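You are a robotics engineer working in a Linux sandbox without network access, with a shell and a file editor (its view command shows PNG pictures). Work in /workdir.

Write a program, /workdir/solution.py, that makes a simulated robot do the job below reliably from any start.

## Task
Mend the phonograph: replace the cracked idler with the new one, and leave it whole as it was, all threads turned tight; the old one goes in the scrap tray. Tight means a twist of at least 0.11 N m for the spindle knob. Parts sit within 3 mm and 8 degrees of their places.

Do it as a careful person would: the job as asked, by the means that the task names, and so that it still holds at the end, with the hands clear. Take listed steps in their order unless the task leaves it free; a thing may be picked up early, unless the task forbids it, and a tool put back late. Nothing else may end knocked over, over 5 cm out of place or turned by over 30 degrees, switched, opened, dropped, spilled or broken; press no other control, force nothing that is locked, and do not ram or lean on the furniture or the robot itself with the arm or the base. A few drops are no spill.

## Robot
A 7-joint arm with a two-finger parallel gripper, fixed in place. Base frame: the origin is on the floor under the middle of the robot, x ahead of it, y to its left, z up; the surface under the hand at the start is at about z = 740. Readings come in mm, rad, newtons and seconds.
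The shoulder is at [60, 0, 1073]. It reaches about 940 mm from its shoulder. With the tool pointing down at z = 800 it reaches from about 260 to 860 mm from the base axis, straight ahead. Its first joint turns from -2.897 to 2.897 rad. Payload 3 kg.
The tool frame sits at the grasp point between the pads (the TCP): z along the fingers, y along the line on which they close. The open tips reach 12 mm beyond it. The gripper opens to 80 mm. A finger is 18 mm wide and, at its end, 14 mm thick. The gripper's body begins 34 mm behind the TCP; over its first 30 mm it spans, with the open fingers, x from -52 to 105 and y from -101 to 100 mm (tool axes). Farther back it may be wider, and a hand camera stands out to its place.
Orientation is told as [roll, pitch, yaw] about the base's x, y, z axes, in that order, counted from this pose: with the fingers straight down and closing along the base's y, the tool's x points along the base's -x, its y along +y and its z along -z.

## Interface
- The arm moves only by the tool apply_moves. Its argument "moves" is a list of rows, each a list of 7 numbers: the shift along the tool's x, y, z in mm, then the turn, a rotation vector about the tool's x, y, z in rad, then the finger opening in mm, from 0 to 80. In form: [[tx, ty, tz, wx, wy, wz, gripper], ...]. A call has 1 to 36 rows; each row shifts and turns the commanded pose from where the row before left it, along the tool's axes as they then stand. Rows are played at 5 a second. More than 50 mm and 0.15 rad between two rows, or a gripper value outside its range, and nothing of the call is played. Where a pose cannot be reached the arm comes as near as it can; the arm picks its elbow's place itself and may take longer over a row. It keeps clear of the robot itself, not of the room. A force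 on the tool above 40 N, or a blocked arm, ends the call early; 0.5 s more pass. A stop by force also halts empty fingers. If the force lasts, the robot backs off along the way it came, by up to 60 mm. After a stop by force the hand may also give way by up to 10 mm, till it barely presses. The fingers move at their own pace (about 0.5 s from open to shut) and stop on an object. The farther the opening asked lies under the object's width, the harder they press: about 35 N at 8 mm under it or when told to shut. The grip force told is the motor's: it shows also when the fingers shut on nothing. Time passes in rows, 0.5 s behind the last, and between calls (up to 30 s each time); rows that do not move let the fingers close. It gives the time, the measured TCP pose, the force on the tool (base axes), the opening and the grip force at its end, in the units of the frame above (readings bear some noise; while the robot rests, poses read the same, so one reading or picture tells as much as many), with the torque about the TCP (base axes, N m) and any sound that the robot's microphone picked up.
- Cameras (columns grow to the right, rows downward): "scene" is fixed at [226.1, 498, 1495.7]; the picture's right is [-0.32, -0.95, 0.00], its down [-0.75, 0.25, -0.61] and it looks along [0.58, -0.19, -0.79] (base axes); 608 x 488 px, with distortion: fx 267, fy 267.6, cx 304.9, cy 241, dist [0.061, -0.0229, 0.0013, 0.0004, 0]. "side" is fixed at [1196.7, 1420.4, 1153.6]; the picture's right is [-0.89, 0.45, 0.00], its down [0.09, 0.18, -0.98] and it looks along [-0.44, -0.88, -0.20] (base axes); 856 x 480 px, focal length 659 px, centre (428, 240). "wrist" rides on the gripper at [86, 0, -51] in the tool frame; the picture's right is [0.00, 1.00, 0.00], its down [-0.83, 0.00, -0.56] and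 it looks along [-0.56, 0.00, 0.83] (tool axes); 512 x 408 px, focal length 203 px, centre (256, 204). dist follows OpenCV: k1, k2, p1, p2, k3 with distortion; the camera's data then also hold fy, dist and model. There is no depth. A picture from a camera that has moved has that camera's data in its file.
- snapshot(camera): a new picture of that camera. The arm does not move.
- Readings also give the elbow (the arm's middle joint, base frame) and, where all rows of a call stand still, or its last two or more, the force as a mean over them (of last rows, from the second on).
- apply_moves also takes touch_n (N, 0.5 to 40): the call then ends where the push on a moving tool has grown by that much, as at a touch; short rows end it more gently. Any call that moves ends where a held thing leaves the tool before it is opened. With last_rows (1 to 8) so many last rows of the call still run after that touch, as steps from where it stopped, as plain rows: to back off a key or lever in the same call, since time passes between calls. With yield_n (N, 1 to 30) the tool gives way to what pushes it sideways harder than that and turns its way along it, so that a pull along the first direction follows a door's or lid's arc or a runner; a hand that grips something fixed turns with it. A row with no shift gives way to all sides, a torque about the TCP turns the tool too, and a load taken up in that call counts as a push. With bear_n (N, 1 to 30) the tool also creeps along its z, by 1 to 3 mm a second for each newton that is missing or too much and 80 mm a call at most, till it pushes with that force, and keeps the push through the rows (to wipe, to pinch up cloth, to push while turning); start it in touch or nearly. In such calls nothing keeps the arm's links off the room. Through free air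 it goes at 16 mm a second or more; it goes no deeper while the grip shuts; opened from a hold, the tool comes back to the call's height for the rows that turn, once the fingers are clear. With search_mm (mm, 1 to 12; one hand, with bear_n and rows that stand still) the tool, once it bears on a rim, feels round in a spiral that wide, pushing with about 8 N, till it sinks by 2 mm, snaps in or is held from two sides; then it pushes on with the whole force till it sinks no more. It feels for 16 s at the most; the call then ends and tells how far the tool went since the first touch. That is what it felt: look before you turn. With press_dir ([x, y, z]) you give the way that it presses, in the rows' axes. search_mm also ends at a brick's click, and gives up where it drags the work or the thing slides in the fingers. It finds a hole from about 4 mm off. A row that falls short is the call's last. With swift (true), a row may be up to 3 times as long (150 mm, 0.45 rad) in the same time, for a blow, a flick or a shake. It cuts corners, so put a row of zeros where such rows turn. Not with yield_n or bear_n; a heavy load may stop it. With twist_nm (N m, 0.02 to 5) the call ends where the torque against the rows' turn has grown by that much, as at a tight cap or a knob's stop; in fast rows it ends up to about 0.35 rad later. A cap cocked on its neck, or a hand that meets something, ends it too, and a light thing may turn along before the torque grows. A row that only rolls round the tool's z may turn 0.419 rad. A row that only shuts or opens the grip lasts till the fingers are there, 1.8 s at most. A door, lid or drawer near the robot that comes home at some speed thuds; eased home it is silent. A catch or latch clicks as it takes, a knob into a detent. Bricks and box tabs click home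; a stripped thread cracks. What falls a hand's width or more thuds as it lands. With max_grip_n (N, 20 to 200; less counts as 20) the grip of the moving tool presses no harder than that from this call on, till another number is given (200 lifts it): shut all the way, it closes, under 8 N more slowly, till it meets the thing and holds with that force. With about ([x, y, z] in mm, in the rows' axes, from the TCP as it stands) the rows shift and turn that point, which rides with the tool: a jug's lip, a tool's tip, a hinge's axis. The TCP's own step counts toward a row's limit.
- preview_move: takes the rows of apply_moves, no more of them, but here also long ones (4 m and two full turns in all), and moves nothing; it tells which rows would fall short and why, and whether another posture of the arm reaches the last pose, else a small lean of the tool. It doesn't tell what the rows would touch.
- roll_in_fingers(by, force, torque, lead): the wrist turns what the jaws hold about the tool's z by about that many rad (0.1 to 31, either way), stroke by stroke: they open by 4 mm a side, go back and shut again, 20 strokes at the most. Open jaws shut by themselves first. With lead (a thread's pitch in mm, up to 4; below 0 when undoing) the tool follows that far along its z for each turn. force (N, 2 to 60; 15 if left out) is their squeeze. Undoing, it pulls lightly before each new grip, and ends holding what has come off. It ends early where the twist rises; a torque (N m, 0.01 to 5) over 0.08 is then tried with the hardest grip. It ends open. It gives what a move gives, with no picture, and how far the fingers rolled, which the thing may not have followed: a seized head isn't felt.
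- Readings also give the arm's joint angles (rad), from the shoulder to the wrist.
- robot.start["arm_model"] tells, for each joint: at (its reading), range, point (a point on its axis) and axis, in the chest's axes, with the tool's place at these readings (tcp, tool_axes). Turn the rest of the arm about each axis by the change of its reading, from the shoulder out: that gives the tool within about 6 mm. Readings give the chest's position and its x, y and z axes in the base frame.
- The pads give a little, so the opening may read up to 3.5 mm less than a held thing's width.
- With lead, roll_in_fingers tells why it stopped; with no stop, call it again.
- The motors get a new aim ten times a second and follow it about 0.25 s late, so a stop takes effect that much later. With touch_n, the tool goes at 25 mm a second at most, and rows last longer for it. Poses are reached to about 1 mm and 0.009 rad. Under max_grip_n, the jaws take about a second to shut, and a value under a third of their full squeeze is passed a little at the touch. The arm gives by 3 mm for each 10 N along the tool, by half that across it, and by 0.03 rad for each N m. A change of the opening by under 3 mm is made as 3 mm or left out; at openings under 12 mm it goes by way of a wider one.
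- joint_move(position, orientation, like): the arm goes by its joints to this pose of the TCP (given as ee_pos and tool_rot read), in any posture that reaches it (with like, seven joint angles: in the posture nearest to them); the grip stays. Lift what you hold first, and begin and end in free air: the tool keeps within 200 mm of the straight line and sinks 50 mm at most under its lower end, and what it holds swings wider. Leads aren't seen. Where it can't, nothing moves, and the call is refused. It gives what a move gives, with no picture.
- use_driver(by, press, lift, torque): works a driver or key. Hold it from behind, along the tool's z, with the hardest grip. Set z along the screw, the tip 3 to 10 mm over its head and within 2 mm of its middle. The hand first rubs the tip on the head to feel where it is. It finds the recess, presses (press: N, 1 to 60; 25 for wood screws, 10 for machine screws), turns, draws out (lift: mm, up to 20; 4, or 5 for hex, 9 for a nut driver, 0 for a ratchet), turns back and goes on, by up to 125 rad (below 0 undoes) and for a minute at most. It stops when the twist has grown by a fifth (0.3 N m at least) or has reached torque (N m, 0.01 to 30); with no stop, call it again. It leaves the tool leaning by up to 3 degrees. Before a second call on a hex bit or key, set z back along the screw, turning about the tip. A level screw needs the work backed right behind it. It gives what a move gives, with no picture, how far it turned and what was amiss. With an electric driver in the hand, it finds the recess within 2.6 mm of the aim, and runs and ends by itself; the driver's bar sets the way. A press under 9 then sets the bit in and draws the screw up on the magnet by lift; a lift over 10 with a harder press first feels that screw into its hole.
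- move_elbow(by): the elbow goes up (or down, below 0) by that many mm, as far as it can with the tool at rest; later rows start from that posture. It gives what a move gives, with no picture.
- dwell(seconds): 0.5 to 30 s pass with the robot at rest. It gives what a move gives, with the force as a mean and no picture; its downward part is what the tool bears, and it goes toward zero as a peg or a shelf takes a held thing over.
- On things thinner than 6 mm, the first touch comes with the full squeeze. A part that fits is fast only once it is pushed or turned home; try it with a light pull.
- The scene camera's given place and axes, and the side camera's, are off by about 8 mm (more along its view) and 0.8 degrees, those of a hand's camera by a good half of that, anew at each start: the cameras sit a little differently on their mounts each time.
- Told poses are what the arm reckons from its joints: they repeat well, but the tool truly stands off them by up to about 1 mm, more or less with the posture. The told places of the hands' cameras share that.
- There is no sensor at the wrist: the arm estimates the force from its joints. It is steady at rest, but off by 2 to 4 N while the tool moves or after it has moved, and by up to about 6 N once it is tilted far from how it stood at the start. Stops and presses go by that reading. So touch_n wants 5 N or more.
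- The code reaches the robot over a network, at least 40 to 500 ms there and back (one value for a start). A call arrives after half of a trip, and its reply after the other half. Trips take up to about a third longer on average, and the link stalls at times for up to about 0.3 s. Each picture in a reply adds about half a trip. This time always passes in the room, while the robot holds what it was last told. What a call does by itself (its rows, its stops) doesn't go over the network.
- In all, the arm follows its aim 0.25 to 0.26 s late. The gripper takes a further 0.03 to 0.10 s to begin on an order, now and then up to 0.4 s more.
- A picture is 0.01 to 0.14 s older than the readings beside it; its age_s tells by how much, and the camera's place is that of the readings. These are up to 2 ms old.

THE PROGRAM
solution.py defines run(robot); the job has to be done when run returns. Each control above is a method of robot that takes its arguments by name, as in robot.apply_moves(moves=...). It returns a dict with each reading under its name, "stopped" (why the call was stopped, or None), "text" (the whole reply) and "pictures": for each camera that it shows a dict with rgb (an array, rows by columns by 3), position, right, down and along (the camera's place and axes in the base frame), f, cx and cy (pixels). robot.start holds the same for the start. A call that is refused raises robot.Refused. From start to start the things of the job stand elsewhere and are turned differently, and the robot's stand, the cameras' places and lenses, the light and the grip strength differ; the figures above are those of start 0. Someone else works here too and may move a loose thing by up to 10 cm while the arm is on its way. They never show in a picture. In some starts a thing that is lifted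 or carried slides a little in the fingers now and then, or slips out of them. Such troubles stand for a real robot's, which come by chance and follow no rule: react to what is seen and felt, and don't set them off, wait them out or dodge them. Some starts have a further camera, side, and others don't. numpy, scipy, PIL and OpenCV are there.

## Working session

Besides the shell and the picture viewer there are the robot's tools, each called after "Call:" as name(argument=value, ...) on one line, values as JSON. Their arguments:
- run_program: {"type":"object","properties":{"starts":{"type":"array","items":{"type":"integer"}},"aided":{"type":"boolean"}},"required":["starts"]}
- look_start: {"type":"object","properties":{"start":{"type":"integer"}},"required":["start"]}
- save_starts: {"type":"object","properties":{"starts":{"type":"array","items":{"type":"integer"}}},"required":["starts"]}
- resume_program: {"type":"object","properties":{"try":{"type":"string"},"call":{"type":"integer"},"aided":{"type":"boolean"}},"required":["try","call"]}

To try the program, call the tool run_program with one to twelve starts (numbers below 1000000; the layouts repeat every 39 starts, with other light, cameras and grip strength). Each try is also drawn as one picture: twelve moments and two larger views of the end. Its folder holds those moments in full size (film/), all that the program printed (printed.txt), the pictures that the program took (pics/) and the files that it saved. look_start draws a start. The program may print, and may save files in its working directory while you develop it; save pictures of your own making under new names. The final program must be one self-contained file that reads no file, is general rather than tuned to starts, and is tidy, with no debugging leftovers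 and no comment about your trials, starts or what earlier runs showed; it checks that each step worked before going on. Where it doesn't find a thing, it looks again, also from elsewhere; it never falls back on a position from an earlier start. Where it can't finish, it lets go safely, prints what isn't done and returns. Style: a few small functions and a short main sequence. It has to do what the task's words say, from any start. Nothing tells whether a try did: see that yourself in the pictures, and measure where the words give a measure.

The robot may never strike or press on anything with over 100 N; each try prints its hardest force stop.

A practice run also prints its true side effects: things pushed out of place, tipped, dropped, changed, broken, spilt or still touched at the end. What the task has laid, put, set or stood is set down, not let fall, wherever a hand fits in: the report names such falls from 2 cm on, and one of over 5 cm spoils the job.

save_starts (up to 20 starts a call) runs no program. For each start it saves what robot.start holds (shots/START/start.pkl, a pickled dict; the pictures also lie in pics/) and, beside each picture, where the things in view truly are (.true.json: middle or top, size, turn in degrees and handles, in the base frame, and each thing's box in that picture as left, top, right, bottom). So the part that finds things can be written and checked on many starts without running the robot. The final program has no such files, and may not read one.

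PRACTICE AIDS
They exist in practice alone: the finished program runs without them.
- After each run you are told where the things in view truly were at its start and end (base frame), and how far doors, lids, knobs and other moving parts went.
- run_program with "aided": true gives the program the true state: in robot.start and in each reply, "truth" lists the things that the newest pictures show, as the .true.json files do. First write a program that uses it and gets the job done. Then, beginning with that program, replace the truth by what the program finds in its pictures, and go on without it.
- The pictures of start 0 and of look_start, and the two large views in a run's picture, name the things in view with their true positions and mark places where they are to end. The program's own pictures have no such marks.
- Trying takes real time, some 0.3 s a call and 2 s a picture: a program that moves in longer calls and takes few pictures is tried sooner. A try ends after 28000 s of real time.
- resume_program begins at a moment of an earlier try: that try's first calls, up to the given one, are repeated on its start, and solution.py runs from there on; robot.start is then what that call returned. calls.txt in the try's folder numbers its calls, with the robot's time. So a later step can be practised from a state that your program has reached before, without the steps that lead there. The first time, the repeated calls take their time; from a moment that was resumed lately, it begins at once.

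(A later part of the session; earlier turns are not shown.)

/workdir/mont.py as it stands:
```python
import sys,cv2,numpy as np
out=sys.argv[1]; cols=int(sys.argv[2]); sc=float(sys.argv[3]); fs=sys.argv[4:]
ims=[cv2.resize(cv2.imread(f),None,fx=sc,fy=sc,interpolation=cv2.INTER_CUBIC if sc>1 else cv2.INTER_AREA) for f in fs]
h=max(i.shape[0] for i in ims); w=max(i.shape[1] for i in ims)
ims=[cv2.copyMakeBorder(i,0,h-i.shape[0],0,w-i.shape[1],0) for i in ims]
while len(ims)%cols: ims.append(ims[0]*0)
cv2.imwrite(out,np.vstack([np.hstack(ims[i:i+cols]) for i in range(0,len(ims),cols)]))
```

View /workdir/pics/a.png

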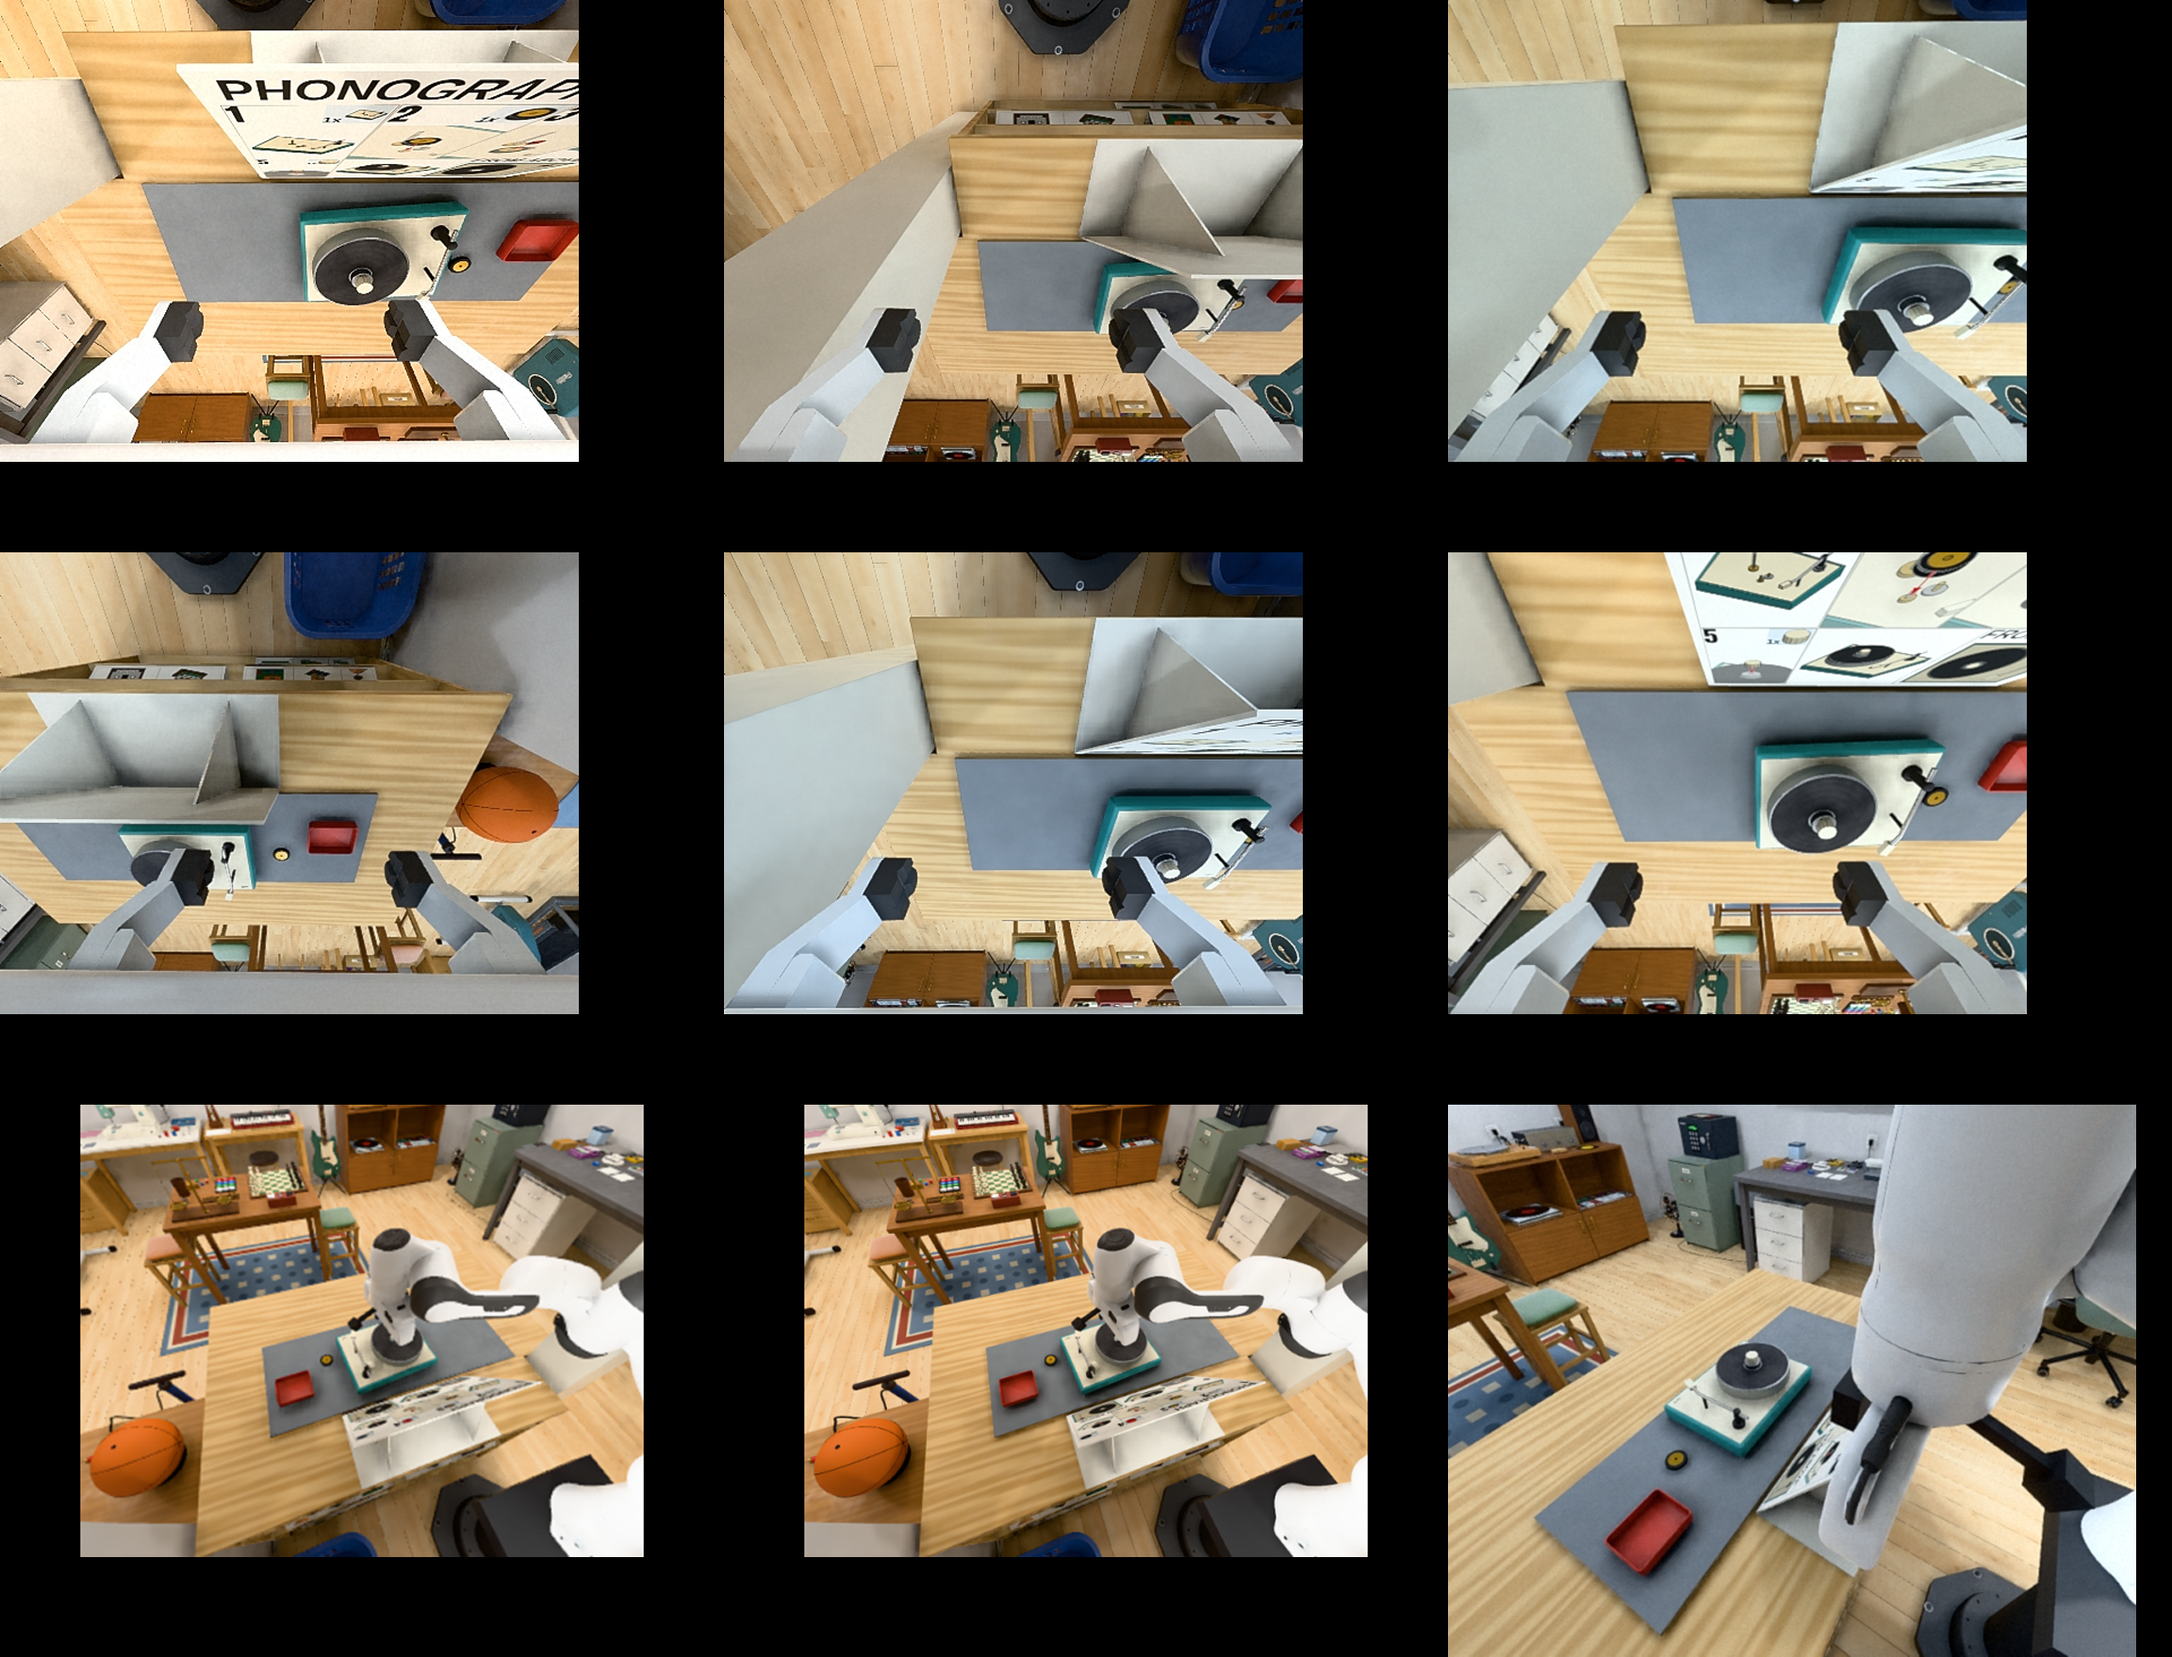

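```bash
cd /workdir; cat > lib0.py <<'E'
import numpy as np, cv2, pickle
from scipy.spatial.transform import Rotation as Rot
R0=np.diag([-1.,1.,-1.])
def ori(yaw=0,pitch=0,roll=0): return Rot.from_euler('xyz',[roll,pitch,yaw]).as_matrix()@R0
class Arm:
    def __init__(s,robot):
        s.r=robot; s.last=robot.start; s.g=80.; s.sync()
    @property
    def p(s): return np.array(s.last['ee_pos'],float)
    def sync(s):
        s.c=s.p; r=s.last['tool_rot']; s.tilt=np.array(r[:2],float)
        guess=np.arctan2(s.c[1],s.c[0])-s.last['joint angles'][6]
        s.yaw=r[2]+2*np.pi*np.round((guess-r[2])/(2*np.pi))
    def log(s,tag):
        l=s.last
        print(tag,'t',l['clock'],'p',l['ee_pos'],'r',l['tool_rot'],'F',l.get('mean force',l['wrist_force']),'M',l['moment'],'w',l['grip_width'],l['finger_force'],'q',[round(l['joint angles'][i],2) for i in(0,2,6)],'STOP' if l['stopped'] else '',l['stopped'] or '', [x for x in l['text'].split('\n') if ':' not in x or x.startswith(('sound','heard'))])
    def play(s,rows,**kw):
        s.last=s.r.apply_moves(moves=[[float(v) for v in r] for r in rows],**kw)
        if s.last['stopped']: s.sync()
        return s.last['stopped']
    def go(s,p=None,yaw=None,g=None,step=45,astep=0.14,tail=0,**kw):
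        if g is not None: s.g=g
        p=s.c if p is None else np.array(p,float); yaw=s.yaw if yaw is None else yaw
        n=int(max(1,np.ceil(np.linalg.norm(p-s.c)/step),np.ceil(abs(yaw-s.yaw)/astep)))
        a0=np.array([*s.tilt,s.yaw]); a1=np.array([0,0,yaw]); rows=[]
        for i in range(n):
            A=Rot.from_euler('xyz',a0+(a1-a0)*i/n).as_matrix()@R0; B=Rot.from_euler('xyz',a0+(a1-a0)*(i+1)/n).as_matrix()@R0
            rows.append([*(A.T@(p-s.c)/n),*Rot.from_matrix(A.T@B).as_rotvec(),s.g])
        rows+=[[0,0,0,0,0,0,s.g]]*tail
        s.c,s.yaw,s.tilt=p,yaw,np.zeros(2)
        for i in range(0,len(rows),36):
            if s.play(rows[i:i+36],**kw): break
        s.log('go %s %.2f'%(np.round(p,1),yaw))
        if s.last['stopped'] and not kw: raise RuntimeError(s.last['text'])
        return s.last['stopped']
    def grip(s,g,n=1,**kw):
        s.g=g
        s.play([[0,0,0,0,0,0,g]]*n,**kw); s.log('grip'); return s.last
    def snap(s,name,cam='wrist'):
        r=s.r.snapshot(camera=cam)
        pic=r['pictures'][cam]
        pickle.dump(dict(pic=pic,ee=s.last['ee_pos'],rot=s.last['tool_rot'],w=s.last['grip_width'],truth=r.get('truth')),open(name+'.pkl','wb'))
        cv2.imwrite(name+'.png',pic['rgb'][:,:,::-1])
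        return r
E
cat lib0.py > solution.py; cat >> solution.py <<'E'
def run(robot):
    a=Arm(robot)
    a.last=robot.dwell(seconds=0.5); a.sync()
    a.g=18
    a.go(a.c+[0,0,40],step=10)
    a.go([628,243,910],0)
    a.last=robot.move_elbow(by=100); a.log('elbow'); print(a.last['text'])
    a.snap('a0')
    a.go([760,90,900])
    a.go([760,90,785])
    a.go([760,90,760],step=4,touch_n=5)
    print(a.last['text'])
    a.snap('a1')
    a.grip(50)
    a.go([760,90,900])
    a.go([628,243,860],g=60)
    a.snap('a3')
    a.go([628,243,815],step=4,touch_n=5)
    a.go(a.c+[0,0,3])
    a.snap('a4')
    a.grip(0)
    p=a.c
    a.go(p+[0,0,20],step=5,tail=2)
    a.go(p+[0,0,80],step=10,tail=2)
    a.snap('a5'); a.snap('a5s','side')
    a.go([630,0,p[2]+80])
    a.go([630,0,805])
    a.go([630,0,770],step=4,touch_n=6)
    a.grip(70)
    a.snap('a6')
    a.go([630,0,900])
    a.go([628,260,920])
    a.snap('a7')
    a.go([660,280,870])
    a.snap('a8')
    a.go([660,280,870],1.57)
    a.snap('a9'); a.snap('a9s','side')
    print(a.last['truth'])
E
```

```text
(no output)
```

Call:
resume_program(try="004_start0", call=10, aided=true)

```text
start 0: the program ran to its end; ended at 233 s after 34 calls; force stops 0; side effects: none; picture: runs/006_start0/film.png
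truly, at the start (base frame, mm): phonograph case middle [630.0, 284.0, 797.0], turned 94.0 degrees; new idler middle [667.0, 485.0, 753.0], turned 90.0 degrees; phonograph platter middle [628.0, 243.0, 814.0], turned 94.0 degrees; spindle knob middle [628.0, 243.0, 844.0], turned 94.0 degrees; scrap tray top [597.0, 605.0, 753.0], turned 90.0 degrees; phonograph leaflet middle [372.0, 275.0, 873.0], turned 90.0 degrees; project board middle [637.0, 275.0, 744.0], turned 90.0 degrees
truly, at the end (base frame, mm): phonograph case middle [630.0, 284.0, 797.0], turned 94.0 degrees; new idler middle [667.0, 485.0, 753.0], turned 90.0 degrees; phonograph platter middle [630.0, -1.0, 770.0], turned 94.0 degrees; idler cap middle [667.0, 288.0, 808.0], turned 94.0 degrees; spindle knob middle [760.0, 90.0, 757.0], turned -83.0 degrees; cracked idler middle [667.0, 288.0, 797.0], turned 94.0 degrees; scrap tray top [597.0, 605.0, 753.0], turned 90.0 degrees; project board middle [637.0, 275.0, 744.0], turned 90.0 degrees; phonograph leaflet middle [372.0, 275.0, 873.0], turned 90.0 degrees; scrap tray middle [597.0, 605.0, 761.0], turned 90.0 degrees
5.4 q [-0.02, 0.02, 0.02]   []
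go [630.   0. 770.] -0.00 t 222.6 p [629.6, 0.1, 794.6] r [0.0, -0.002, -0.002] F [0.7, 0.4, -3.5] M [-0.24, 0.1, 0.01] w 37.6 34.8 q [-0.02, 0.02, 0.02] STOP stopped in row 5: the force on the tool changed by as much as was asked; the commanded pose now lies on the row's line, as far along as the tool got []
grip t 223.7 p [629.7, 0.1, 794.7] r [0.0, -0.002, 0.0] F [0.12, 1.49, -1.15] M [-0.38, 0.04, -0.02] w 69.5 0.0 q [-0.02, 0.02, 0.02]   []
go [630.   0. 900.] -0.00 t 225.3 p [630.1, -0.0, 899.4] r [0.0, -0.002, 0.0] F [-1.5, 1.0, -0.5] M [-0.26, -0.12, -0.13] w 69.5 0.1 q [-0.03, 0.03, 0.01]   []
go [628. 260. 920.] -0.00 t 227.3 p [628.3, 260.3, 918.8] r [-0.003, -0.001, -0.003] F [-1.7, 1.4, -1.7] M [-0.26, -0.24, 0.04] w 69.5 0.0 q [0.3, 0.14, 0.49]   []
go [660. 280. 870.] -0.00 t 228.8 p [661.2, 279.8, 869.7] r [-0.003, 0.004, 0.0] F [-2.7, 1.4, -1.4] M [-0.27, -0.25, 0.22] w 69.5 0.1 q [0.32, 0.13, 0.5]   []
go [660. 280. 870.] 1.57 t 232.3 p [661.1, 279.6, 869.5] r [0.0, 0.001, 1.576] F [-0.7, -0.3, -1.6] M [-0.13, -0.1, 0.0] w 69.5 0.1 q [0.07, 0.41, -0.94]   []
[{'name': 'phonograph case', 'centre': [630.0, 284.0, 797.0], 'size': [290.0, 220.0, 97.0], 'yaw': 94.0, 'tilt': 0, 'foot_top_z': [749.0, 846.0]}, {'name': 'new idler', 'centre': [667.0, 485.0, 753.0], 'size': [44.0, 44.0, 9.0], 'yaw': 90.0, 'tilt': 0, 'foot_top_z': [749.0, 758.0]}, {'name': 'phonograph platter', 'centre': [630.0, -1.0, 770.0], 'size': [175.0, 175.0, 43.0], 'yaw': 94.0, 'tilt': 0, 'foot_top_z': [749.0, 792.0]}, {'name': 'idler cap', 'centre': [667.0, 288.0, 808.0], 'size': [15.0, 15.0, 10.0], 'yaw': 94.0, 'tilt': 0, 'foot_top_z': [802.0, 813.0]}, {'name': 'spindle knob', 'centre': [760.0, 90.0, 757.0], 'size': [28.0, 28.0, 16.0], 'yaw': -83.0, 'tilt': 0, 'foot_top_z': [749.0, 765.0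]}, {'name': 'cracked idler', 'centre': [667.0, 288.0, 797.0], 'size': [44.0, 44.0, 9.0], 'yaw': 94.0, 'tilt': 0, 'foot_top_z': [793.0, 802.0]}, {'name': 'scrap tray', 'top': [597.0, 605.0, 753.0], 'size': [104.0, 84.0], 'yaw': 90.0}, {'name': 'project board', 'centre': [637.0, 275.0, 744.0], 'size': [840.0, 320.0, 9.0], 'yaw': 90.0, 'tilt': 0, 'foot_top_z': [740.0, 749.0]}, {'name': 'phonograph leaflet', 'centre': [372.0, 275.0, 873.0], 'size': [420.0, 193.0, 265.0], 'yaw': 90.0, 'tilt': 0, 'foot_top_z': [740.0, 1005.0]}, {'name': 'scrap tray', 'centre': [597.0, 605.0, 761.0], 'size': [110.0, 90.0, 24.0], 'yaw': 90.0, 'tilt': 0, 'foot_top_z': [749.0, 773.0]}]
```

```bash
cd /workdir; R=$(ls -d runs/* | tail -1); cut -c1-260 $R/printed.txt; python3 mont.py pics/a.png 2 1.8 $R/a3.png $R/a5.png $R/a8.png $R/a9.png
```

```text
go [627.2 244.4 909.6] 4.36 t 188.5 p [627.7, 244.5, 910.0] r [0.002, -0.005, -1.923] F [-1.5, 0.1, -1.6] M [-0.14, -0.17, 0.14] w 26.7 34.6 q [-0.42, 0.91, -3.56]   []
go [628. 243. 910.] 0.00 t 195.6 p [628.1, 243.8, 910.2] r [0.0, 0.005, 0.0] F [0.9, 0.2, -1.4] M [-0.11, 0.26, 0.09] w 26.7 34.5 q [0.24, 0.17, 0.47]   []
elbow t 196.7 p [628.3, 244.0, 910.0] r [0.0, 0.005, 0.0] F [0.8, 0.8, -1.2] M [-0.15, 0.25, 0.13] w 26.7 34.6 q [0.24, 0.17, 0.47]   []
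clock: 196.7
ee_pos: [628.3, 244.0, 910.0]
tool_rot: [0.0, 0.005, 0.0]
wrist_force: [0.8, 0.8, -1.2]
moment: [-0.15, 0.25, 0.13]
grip_width: 26.7
finger_force: 34.6
joint angles: [0.243, 0.414, 0.171, 1.946, -0.094, 0.794, 0.466]
elbow: [251.8, 61.8, 1330.1]
out of reach, approached as far as the arm can: row 1
chest position: [-0.2, -0.0, 1073.1]
chest axes: [[1.0, 0.0, 0.0], [0.0, 1.0, 0.0], [0.0, 0.0, 1.0]]
go [760.  90. 900.] 0.00 t 198.7 p [760.3, 90.4, 899.5] r [0.002, 0.005, 0.0] F [-3.0, -0.2, -2.7] M [-0.04, -0.27, 0.11] w 26.7 34.9 q [0.05, 0.1, 0.17]   []
go [760.  90. 785.] 0.00 t 200.2 p [759.3, 90.9, 785.1] r [0.002, 0.004, 0.0] F [-0.4, 3.0, 0.3] M [-0.39, -0.12, 0.14] w 26.7 34.7 q [0.06, 0.08, 0.18]   []
go [760.  90. 760.] 0.00 t 202.1 p [759.3, 90.8, 771.0] r [0.002, 0.005, 0.0] F [-1.3, 2.6, -0.1] M [-0.35, -0.07, 0.06] w 26.7 34.7 q [0.06, 0.08, 0.18] STOP stopped in row 6: the force on the tool changed by as much as was asked; the commanded pose now lies 
clock: 202.1
ee_pos: [759.3, 90.8, 771.0]
tool_rot: [0.002, 0.005, 0.0]
wrist_force: [-1.3, 2.6, -0.1]
moment: [-0.35, -0.07, 0.06]
grip_width: 26.7
finger_force: 34.7
joint angles: [0.063, 0.897, 0.079, 1.504, -0.089, 0.747, 0.176]
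elbow: [357.0, 25.2, 1205.9]
joints allow a turn about the tool's z of: [2.269, -4.189]
chest position: [-0.2, -0.0, 1073.1]
chest axes: [[1.0, 0.0, 0.0], [0.0, 1.0, 0.0], [0.0, 0.0, 1.0]]
stopped in row 6: the force on the tool changed by as much as was asked; the commanded pose now lies on the row's line, as far along as the tool got
grip t 203.9 p [759.3, 90.8, 771.0] r [0.002, 0.005, 0.0] F [-1.22, 2.69, 0.05] M [-0.36, -0.05, 0.05] w 49.7 0.2 q [0.06, 0.08, 0.18]   []
go [760.  90. 900.] 0.00 t 205.3 p [759.0, 90.2, 899.7] r [0.002, 0.0, 0.0] F [0.8, 2.1, -1.6] M [-0.3, 0.05, 0.19] w 49.7 0.0 q [0.05, 0.09, 0.17]   []
go [628. 243. 860.] 0.00 t 207.0 p [628.1, 243.2, 859.3] r [-0.002, -0.005, -0.004] F [-0.1, 1.3, -1.4] M [-0.27, -0.01, 0.04] w 59.7 0.1 q [0.28, 0.13, 0.48]   []
go [628. 243. 815.] 0.00 t 209.8 p [628.3, 243.9, 835.9] r [0.0, -0.002, -0.002] F [-0.4, 2.1, -1.0] M [-0.17, 0.03, 0.14] w 59.7 0.0 q [0.28, 0.13, 0.48] STOP stopped in row 9: the force on the tool changed by as much as was asked; the commanded pose now lies
go [628.3 243.9 838.9] -0.00 t 210.7 p [627.8, 242.9, 838.2] r [0.0, -0.002, -0.002] F [-0.9, 0.9, -1.5] M [-0.22, -0.07, -0.1] w 59.7 0.1 q [0.28, 0.13, 0.48]   []
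grip t 212.6 p [628.1, 243.6, 838.6] r [0.0, -0.002, -0.002] F [-0.97, 0.63, -1.46] M [-0.25, -0.1, 0.0] w 37.6 35.1 q [0.28, 0.13, 0.48]   []
go [628.3 243.9 858.9] -0.00 t 214.6 p [628.1, 243.3, 858.1] r [0.0, -0.002, -0.002] F [-1.08, 0.87, -4.29] M [0.03, -0.07, -0.07] w 37.6 35.2 q [0.28, 0.13, 0.47]   []
go [628.3 243.9 918.9] -0.00 t 216.9 p [627.9, 243.0, 918.4] r [0.0, -0.002, -0.002] F [-0.75, 1.86, -3.84] M [-0.34, 0.02, 0.11] w 37.6 35.4 q [0.27, 0.15, 0.46]   []
go [630.    0.  918.9] -0.00 t 219.5 p [630.0, -0.5, 919.1] r [0.0, -0.002, 0.0] F [-1.4, 1.7, -3.8] M [-0.34, -0.09, 0.0] w 37.6 35.0 q [-0.03, 0.03, 0.01]   []
go [630.   0. 805.] -0.00 t 220.9 p [630.5, -0.1, 805.1] r [0.0, -0.004, 0.0] F [0.9, 2.4, -1.5] M [-0.32, 0.25, -0.01] w 37.6 35.4 q [-0.02, 0.02, 0.02]   []
go [630.   0. 770.] -0.00 t 222.6 p [629.6, 0.1, 794.6] r [0.0, -0.002, -0.002] F [0.7, 0.4, -3.5] M [-0.24, 0.1, 0.01] w 37.6 34.8 q [-0.02, 0.02, 0.02] STOP stopped in row 5: the force on the tool changed by as much as was asked; the commanded pose now lies 
grip t 223.7 p [629.7, 0.1, 794.7] r [0.0, -0.002, 0.0] F [0.12, 1.49, -1.15] M [-0.38, 0.04, -0.02] w 69.5 0.0 q [-0.02, 0.02, 0.02]   []
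go [630.   0. 900.] -0.00 t 225.3 p [630.1, -0.0, 899.4] r [0.0, -0.002, 0.0] F [-1.5, 1.0, -0.5] M [-0.26, -0.12, -0.13] w 69.5 0.1 q [-0.03, 0.03, 0.01]   []
go [628. 260. 920.] -0.00 t 227.3 p [628.3, 260.3, 918.8] r [-0.003, -0.001, -0.003] F [-1.7, 1.4, -1.7] M [-0.26, -0.24, 0.04] w 69.5 0.0 q [0.3, 0.14, 0.49]   []
go [660. 280. 870.] -0.00 t 228.8 p [661.2, 279.8, 869.7] r [-0.003, 0.004, 0.0] F [-2.7, 1.4, -1.4] M [-0.27, -0.25, 0.22] w 69.5 0.1 q [0.32, 0.13, 0.5]   []
go [660. 280. 870.] 1.57 t 232.3 p [661.1, 279.6, 869.5] r [0.0, 0.001, 1.576] F [-0.7, -0.3, -1.6] M [-0.13, -0.1, 0.0] w 69.5 0.1 q [0.07, 0.41, -0.94]   []
[{'name': 'phonograph case', 'centre': [630.0, 284.0, 797.0], 'size': [290.0, 220.0, 97.0], 'yaw': 94.0, 'tilt': 0, 'foot_top_z': [749.0, 846.0]}, {'name': 'new idler', 'centre': [667.0, 485.0, 753.0], 'size': [44.0, 44.0, 9.0], 'yaw': 90.0, 'tilt': 0, 'foot_t
```

View /workdir/pics/a.png

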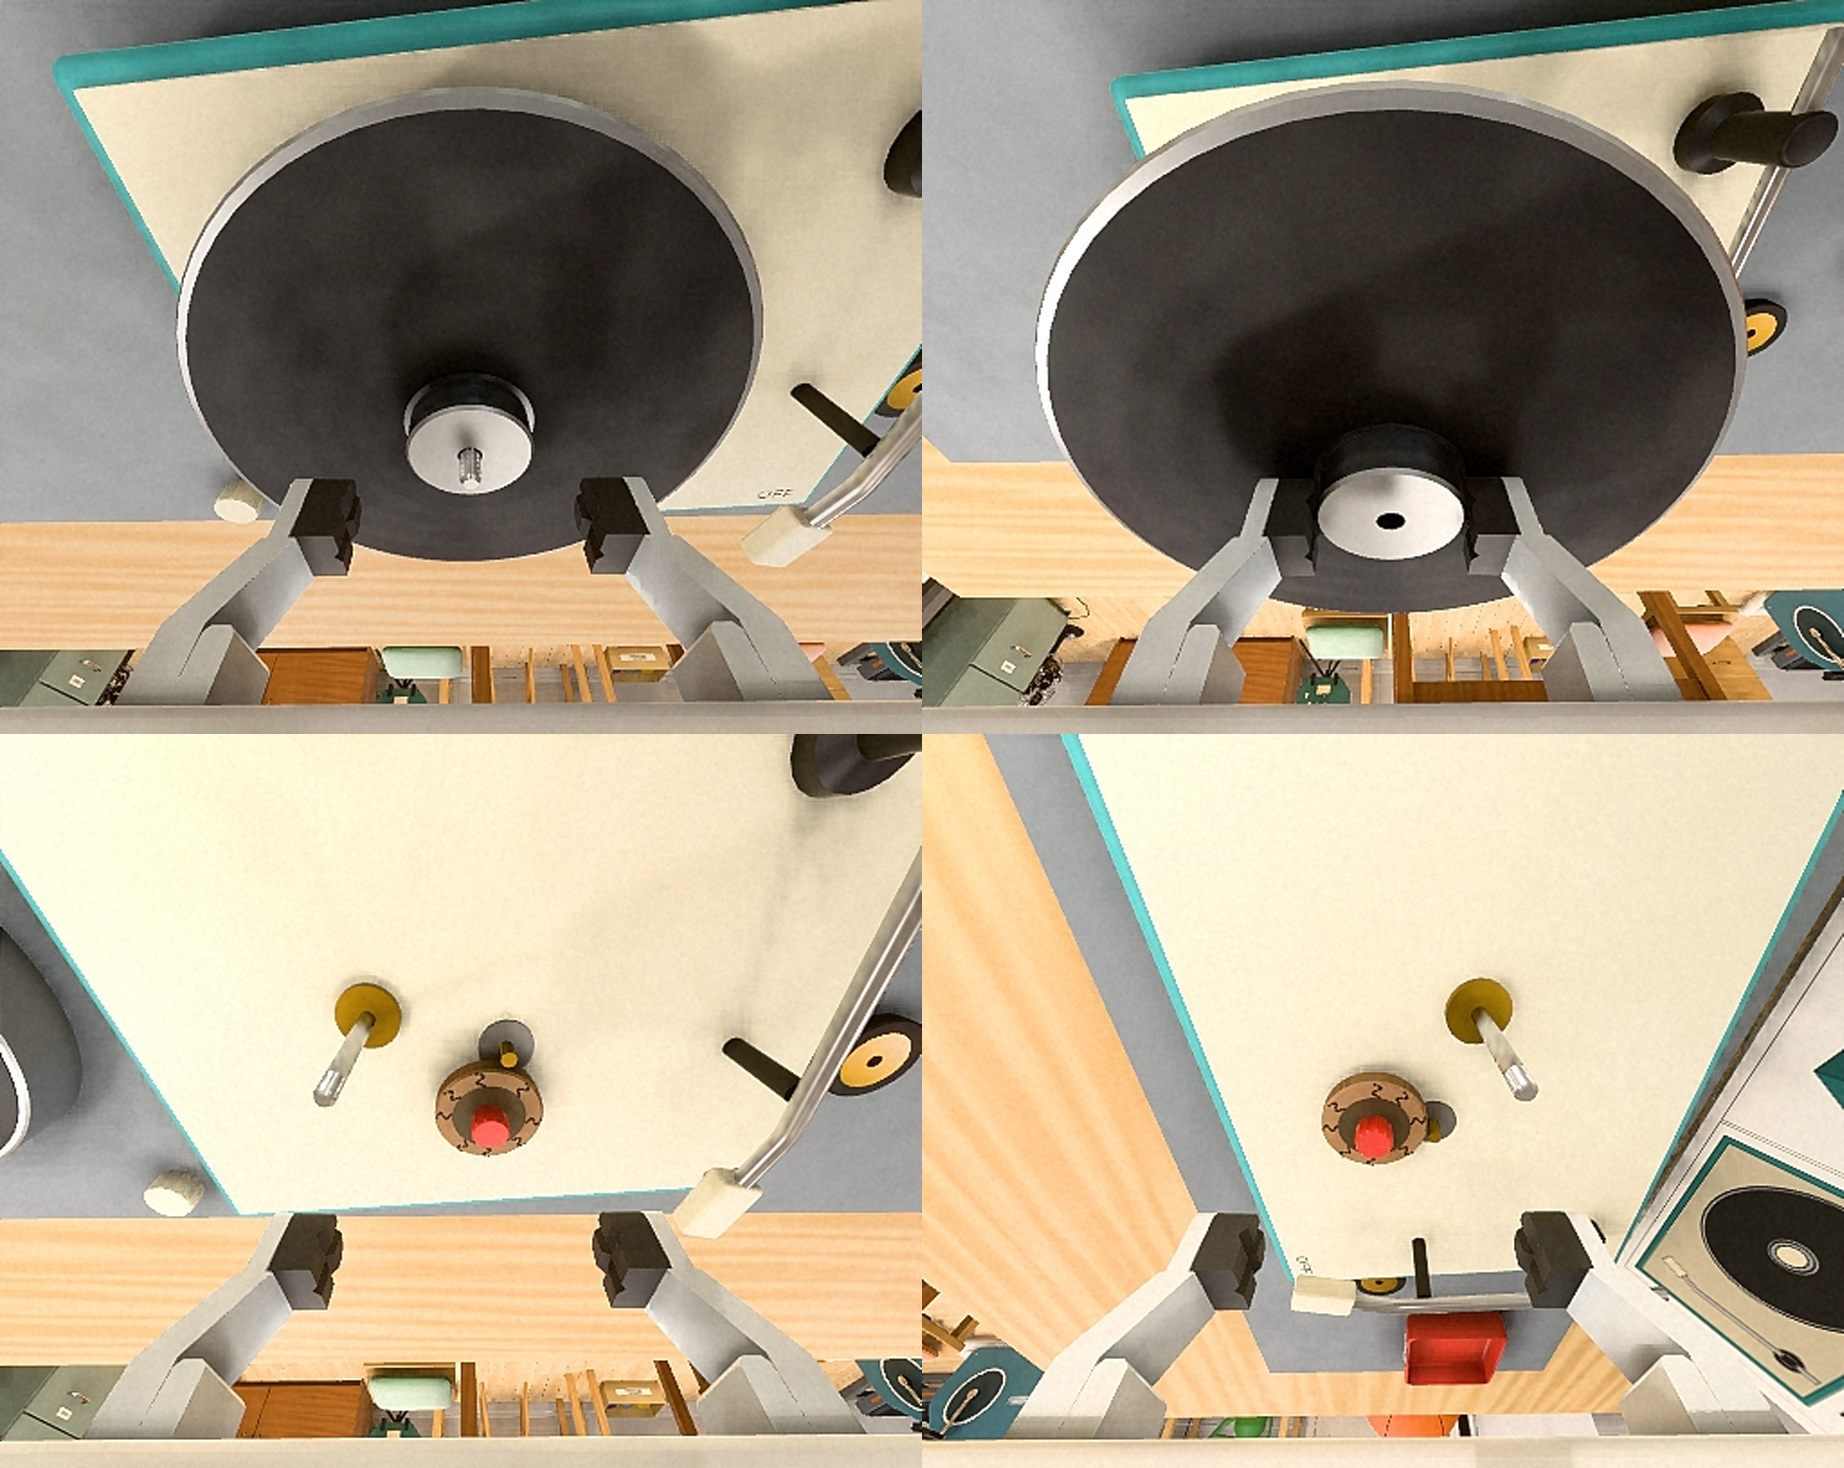

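```bash
cd /workdir; cut -c1-200 runs/006_start0/calls.txt | tail -26; python3 - <<'E'
import cv2,numpy as np
def crop(f,x0,y0,x1,y1,s): 
    im=cv2.imread(f)[y0:y1,x0:x1]; return cv2.resize(im,None,fx=s,fy=s,interpolation=cv2.INTER_CUBIC)
R='runs/006_start0/'
a=crop(R+'a9s.png',330,130,580,380,4); b=crop(R+'a5s.png',330,130,580,380,4)
cv2.imwrite('pics/a.png',np.hstack([a,b]))
a=crop(R+'a8.png',160,120,320,260,6); b=crop(R+'a9.png',205,120,365,260,6)
c=crop(R+'a3.png',180,190,340,330,6); d=crop(R+'a1.png',180,200,340,340,6)
cv2.imwrite('pics/b.png',np.vstack([np.hstack([a,b]),np.hstack([c,d])]))
E
```

```text
19 202.6 s snapshot
20 203.9 s apply_moves
21 205.3 s apply_moves
22 207.0 s apply_moves
23 207.3 s snapshot
24 209.8 s apply_moves
25 210.7 s apply_moves
26 210.9 s snapshot
27 212.6 s apply_moves
28 214.6 s apply_moves
29 216.9 s apply_moves
30 217.1 s snapshot
31 217.5 s snapshot
32 219.5 s apply_moves
33 220.9 s apply_moves
34 222.6 s apply_moves
35 223.7 s apply_moves
36 223.9 s snapshot
37 225.3 s apply_moves
38 227.3 s apply_moves
39 227.5 s snapshot
40 228.8 s apply_moves
41 229.0 s snapshot
42 232.3 s apply_moves
43 232.5 s snapshot
44 232.9 s snapshot
```

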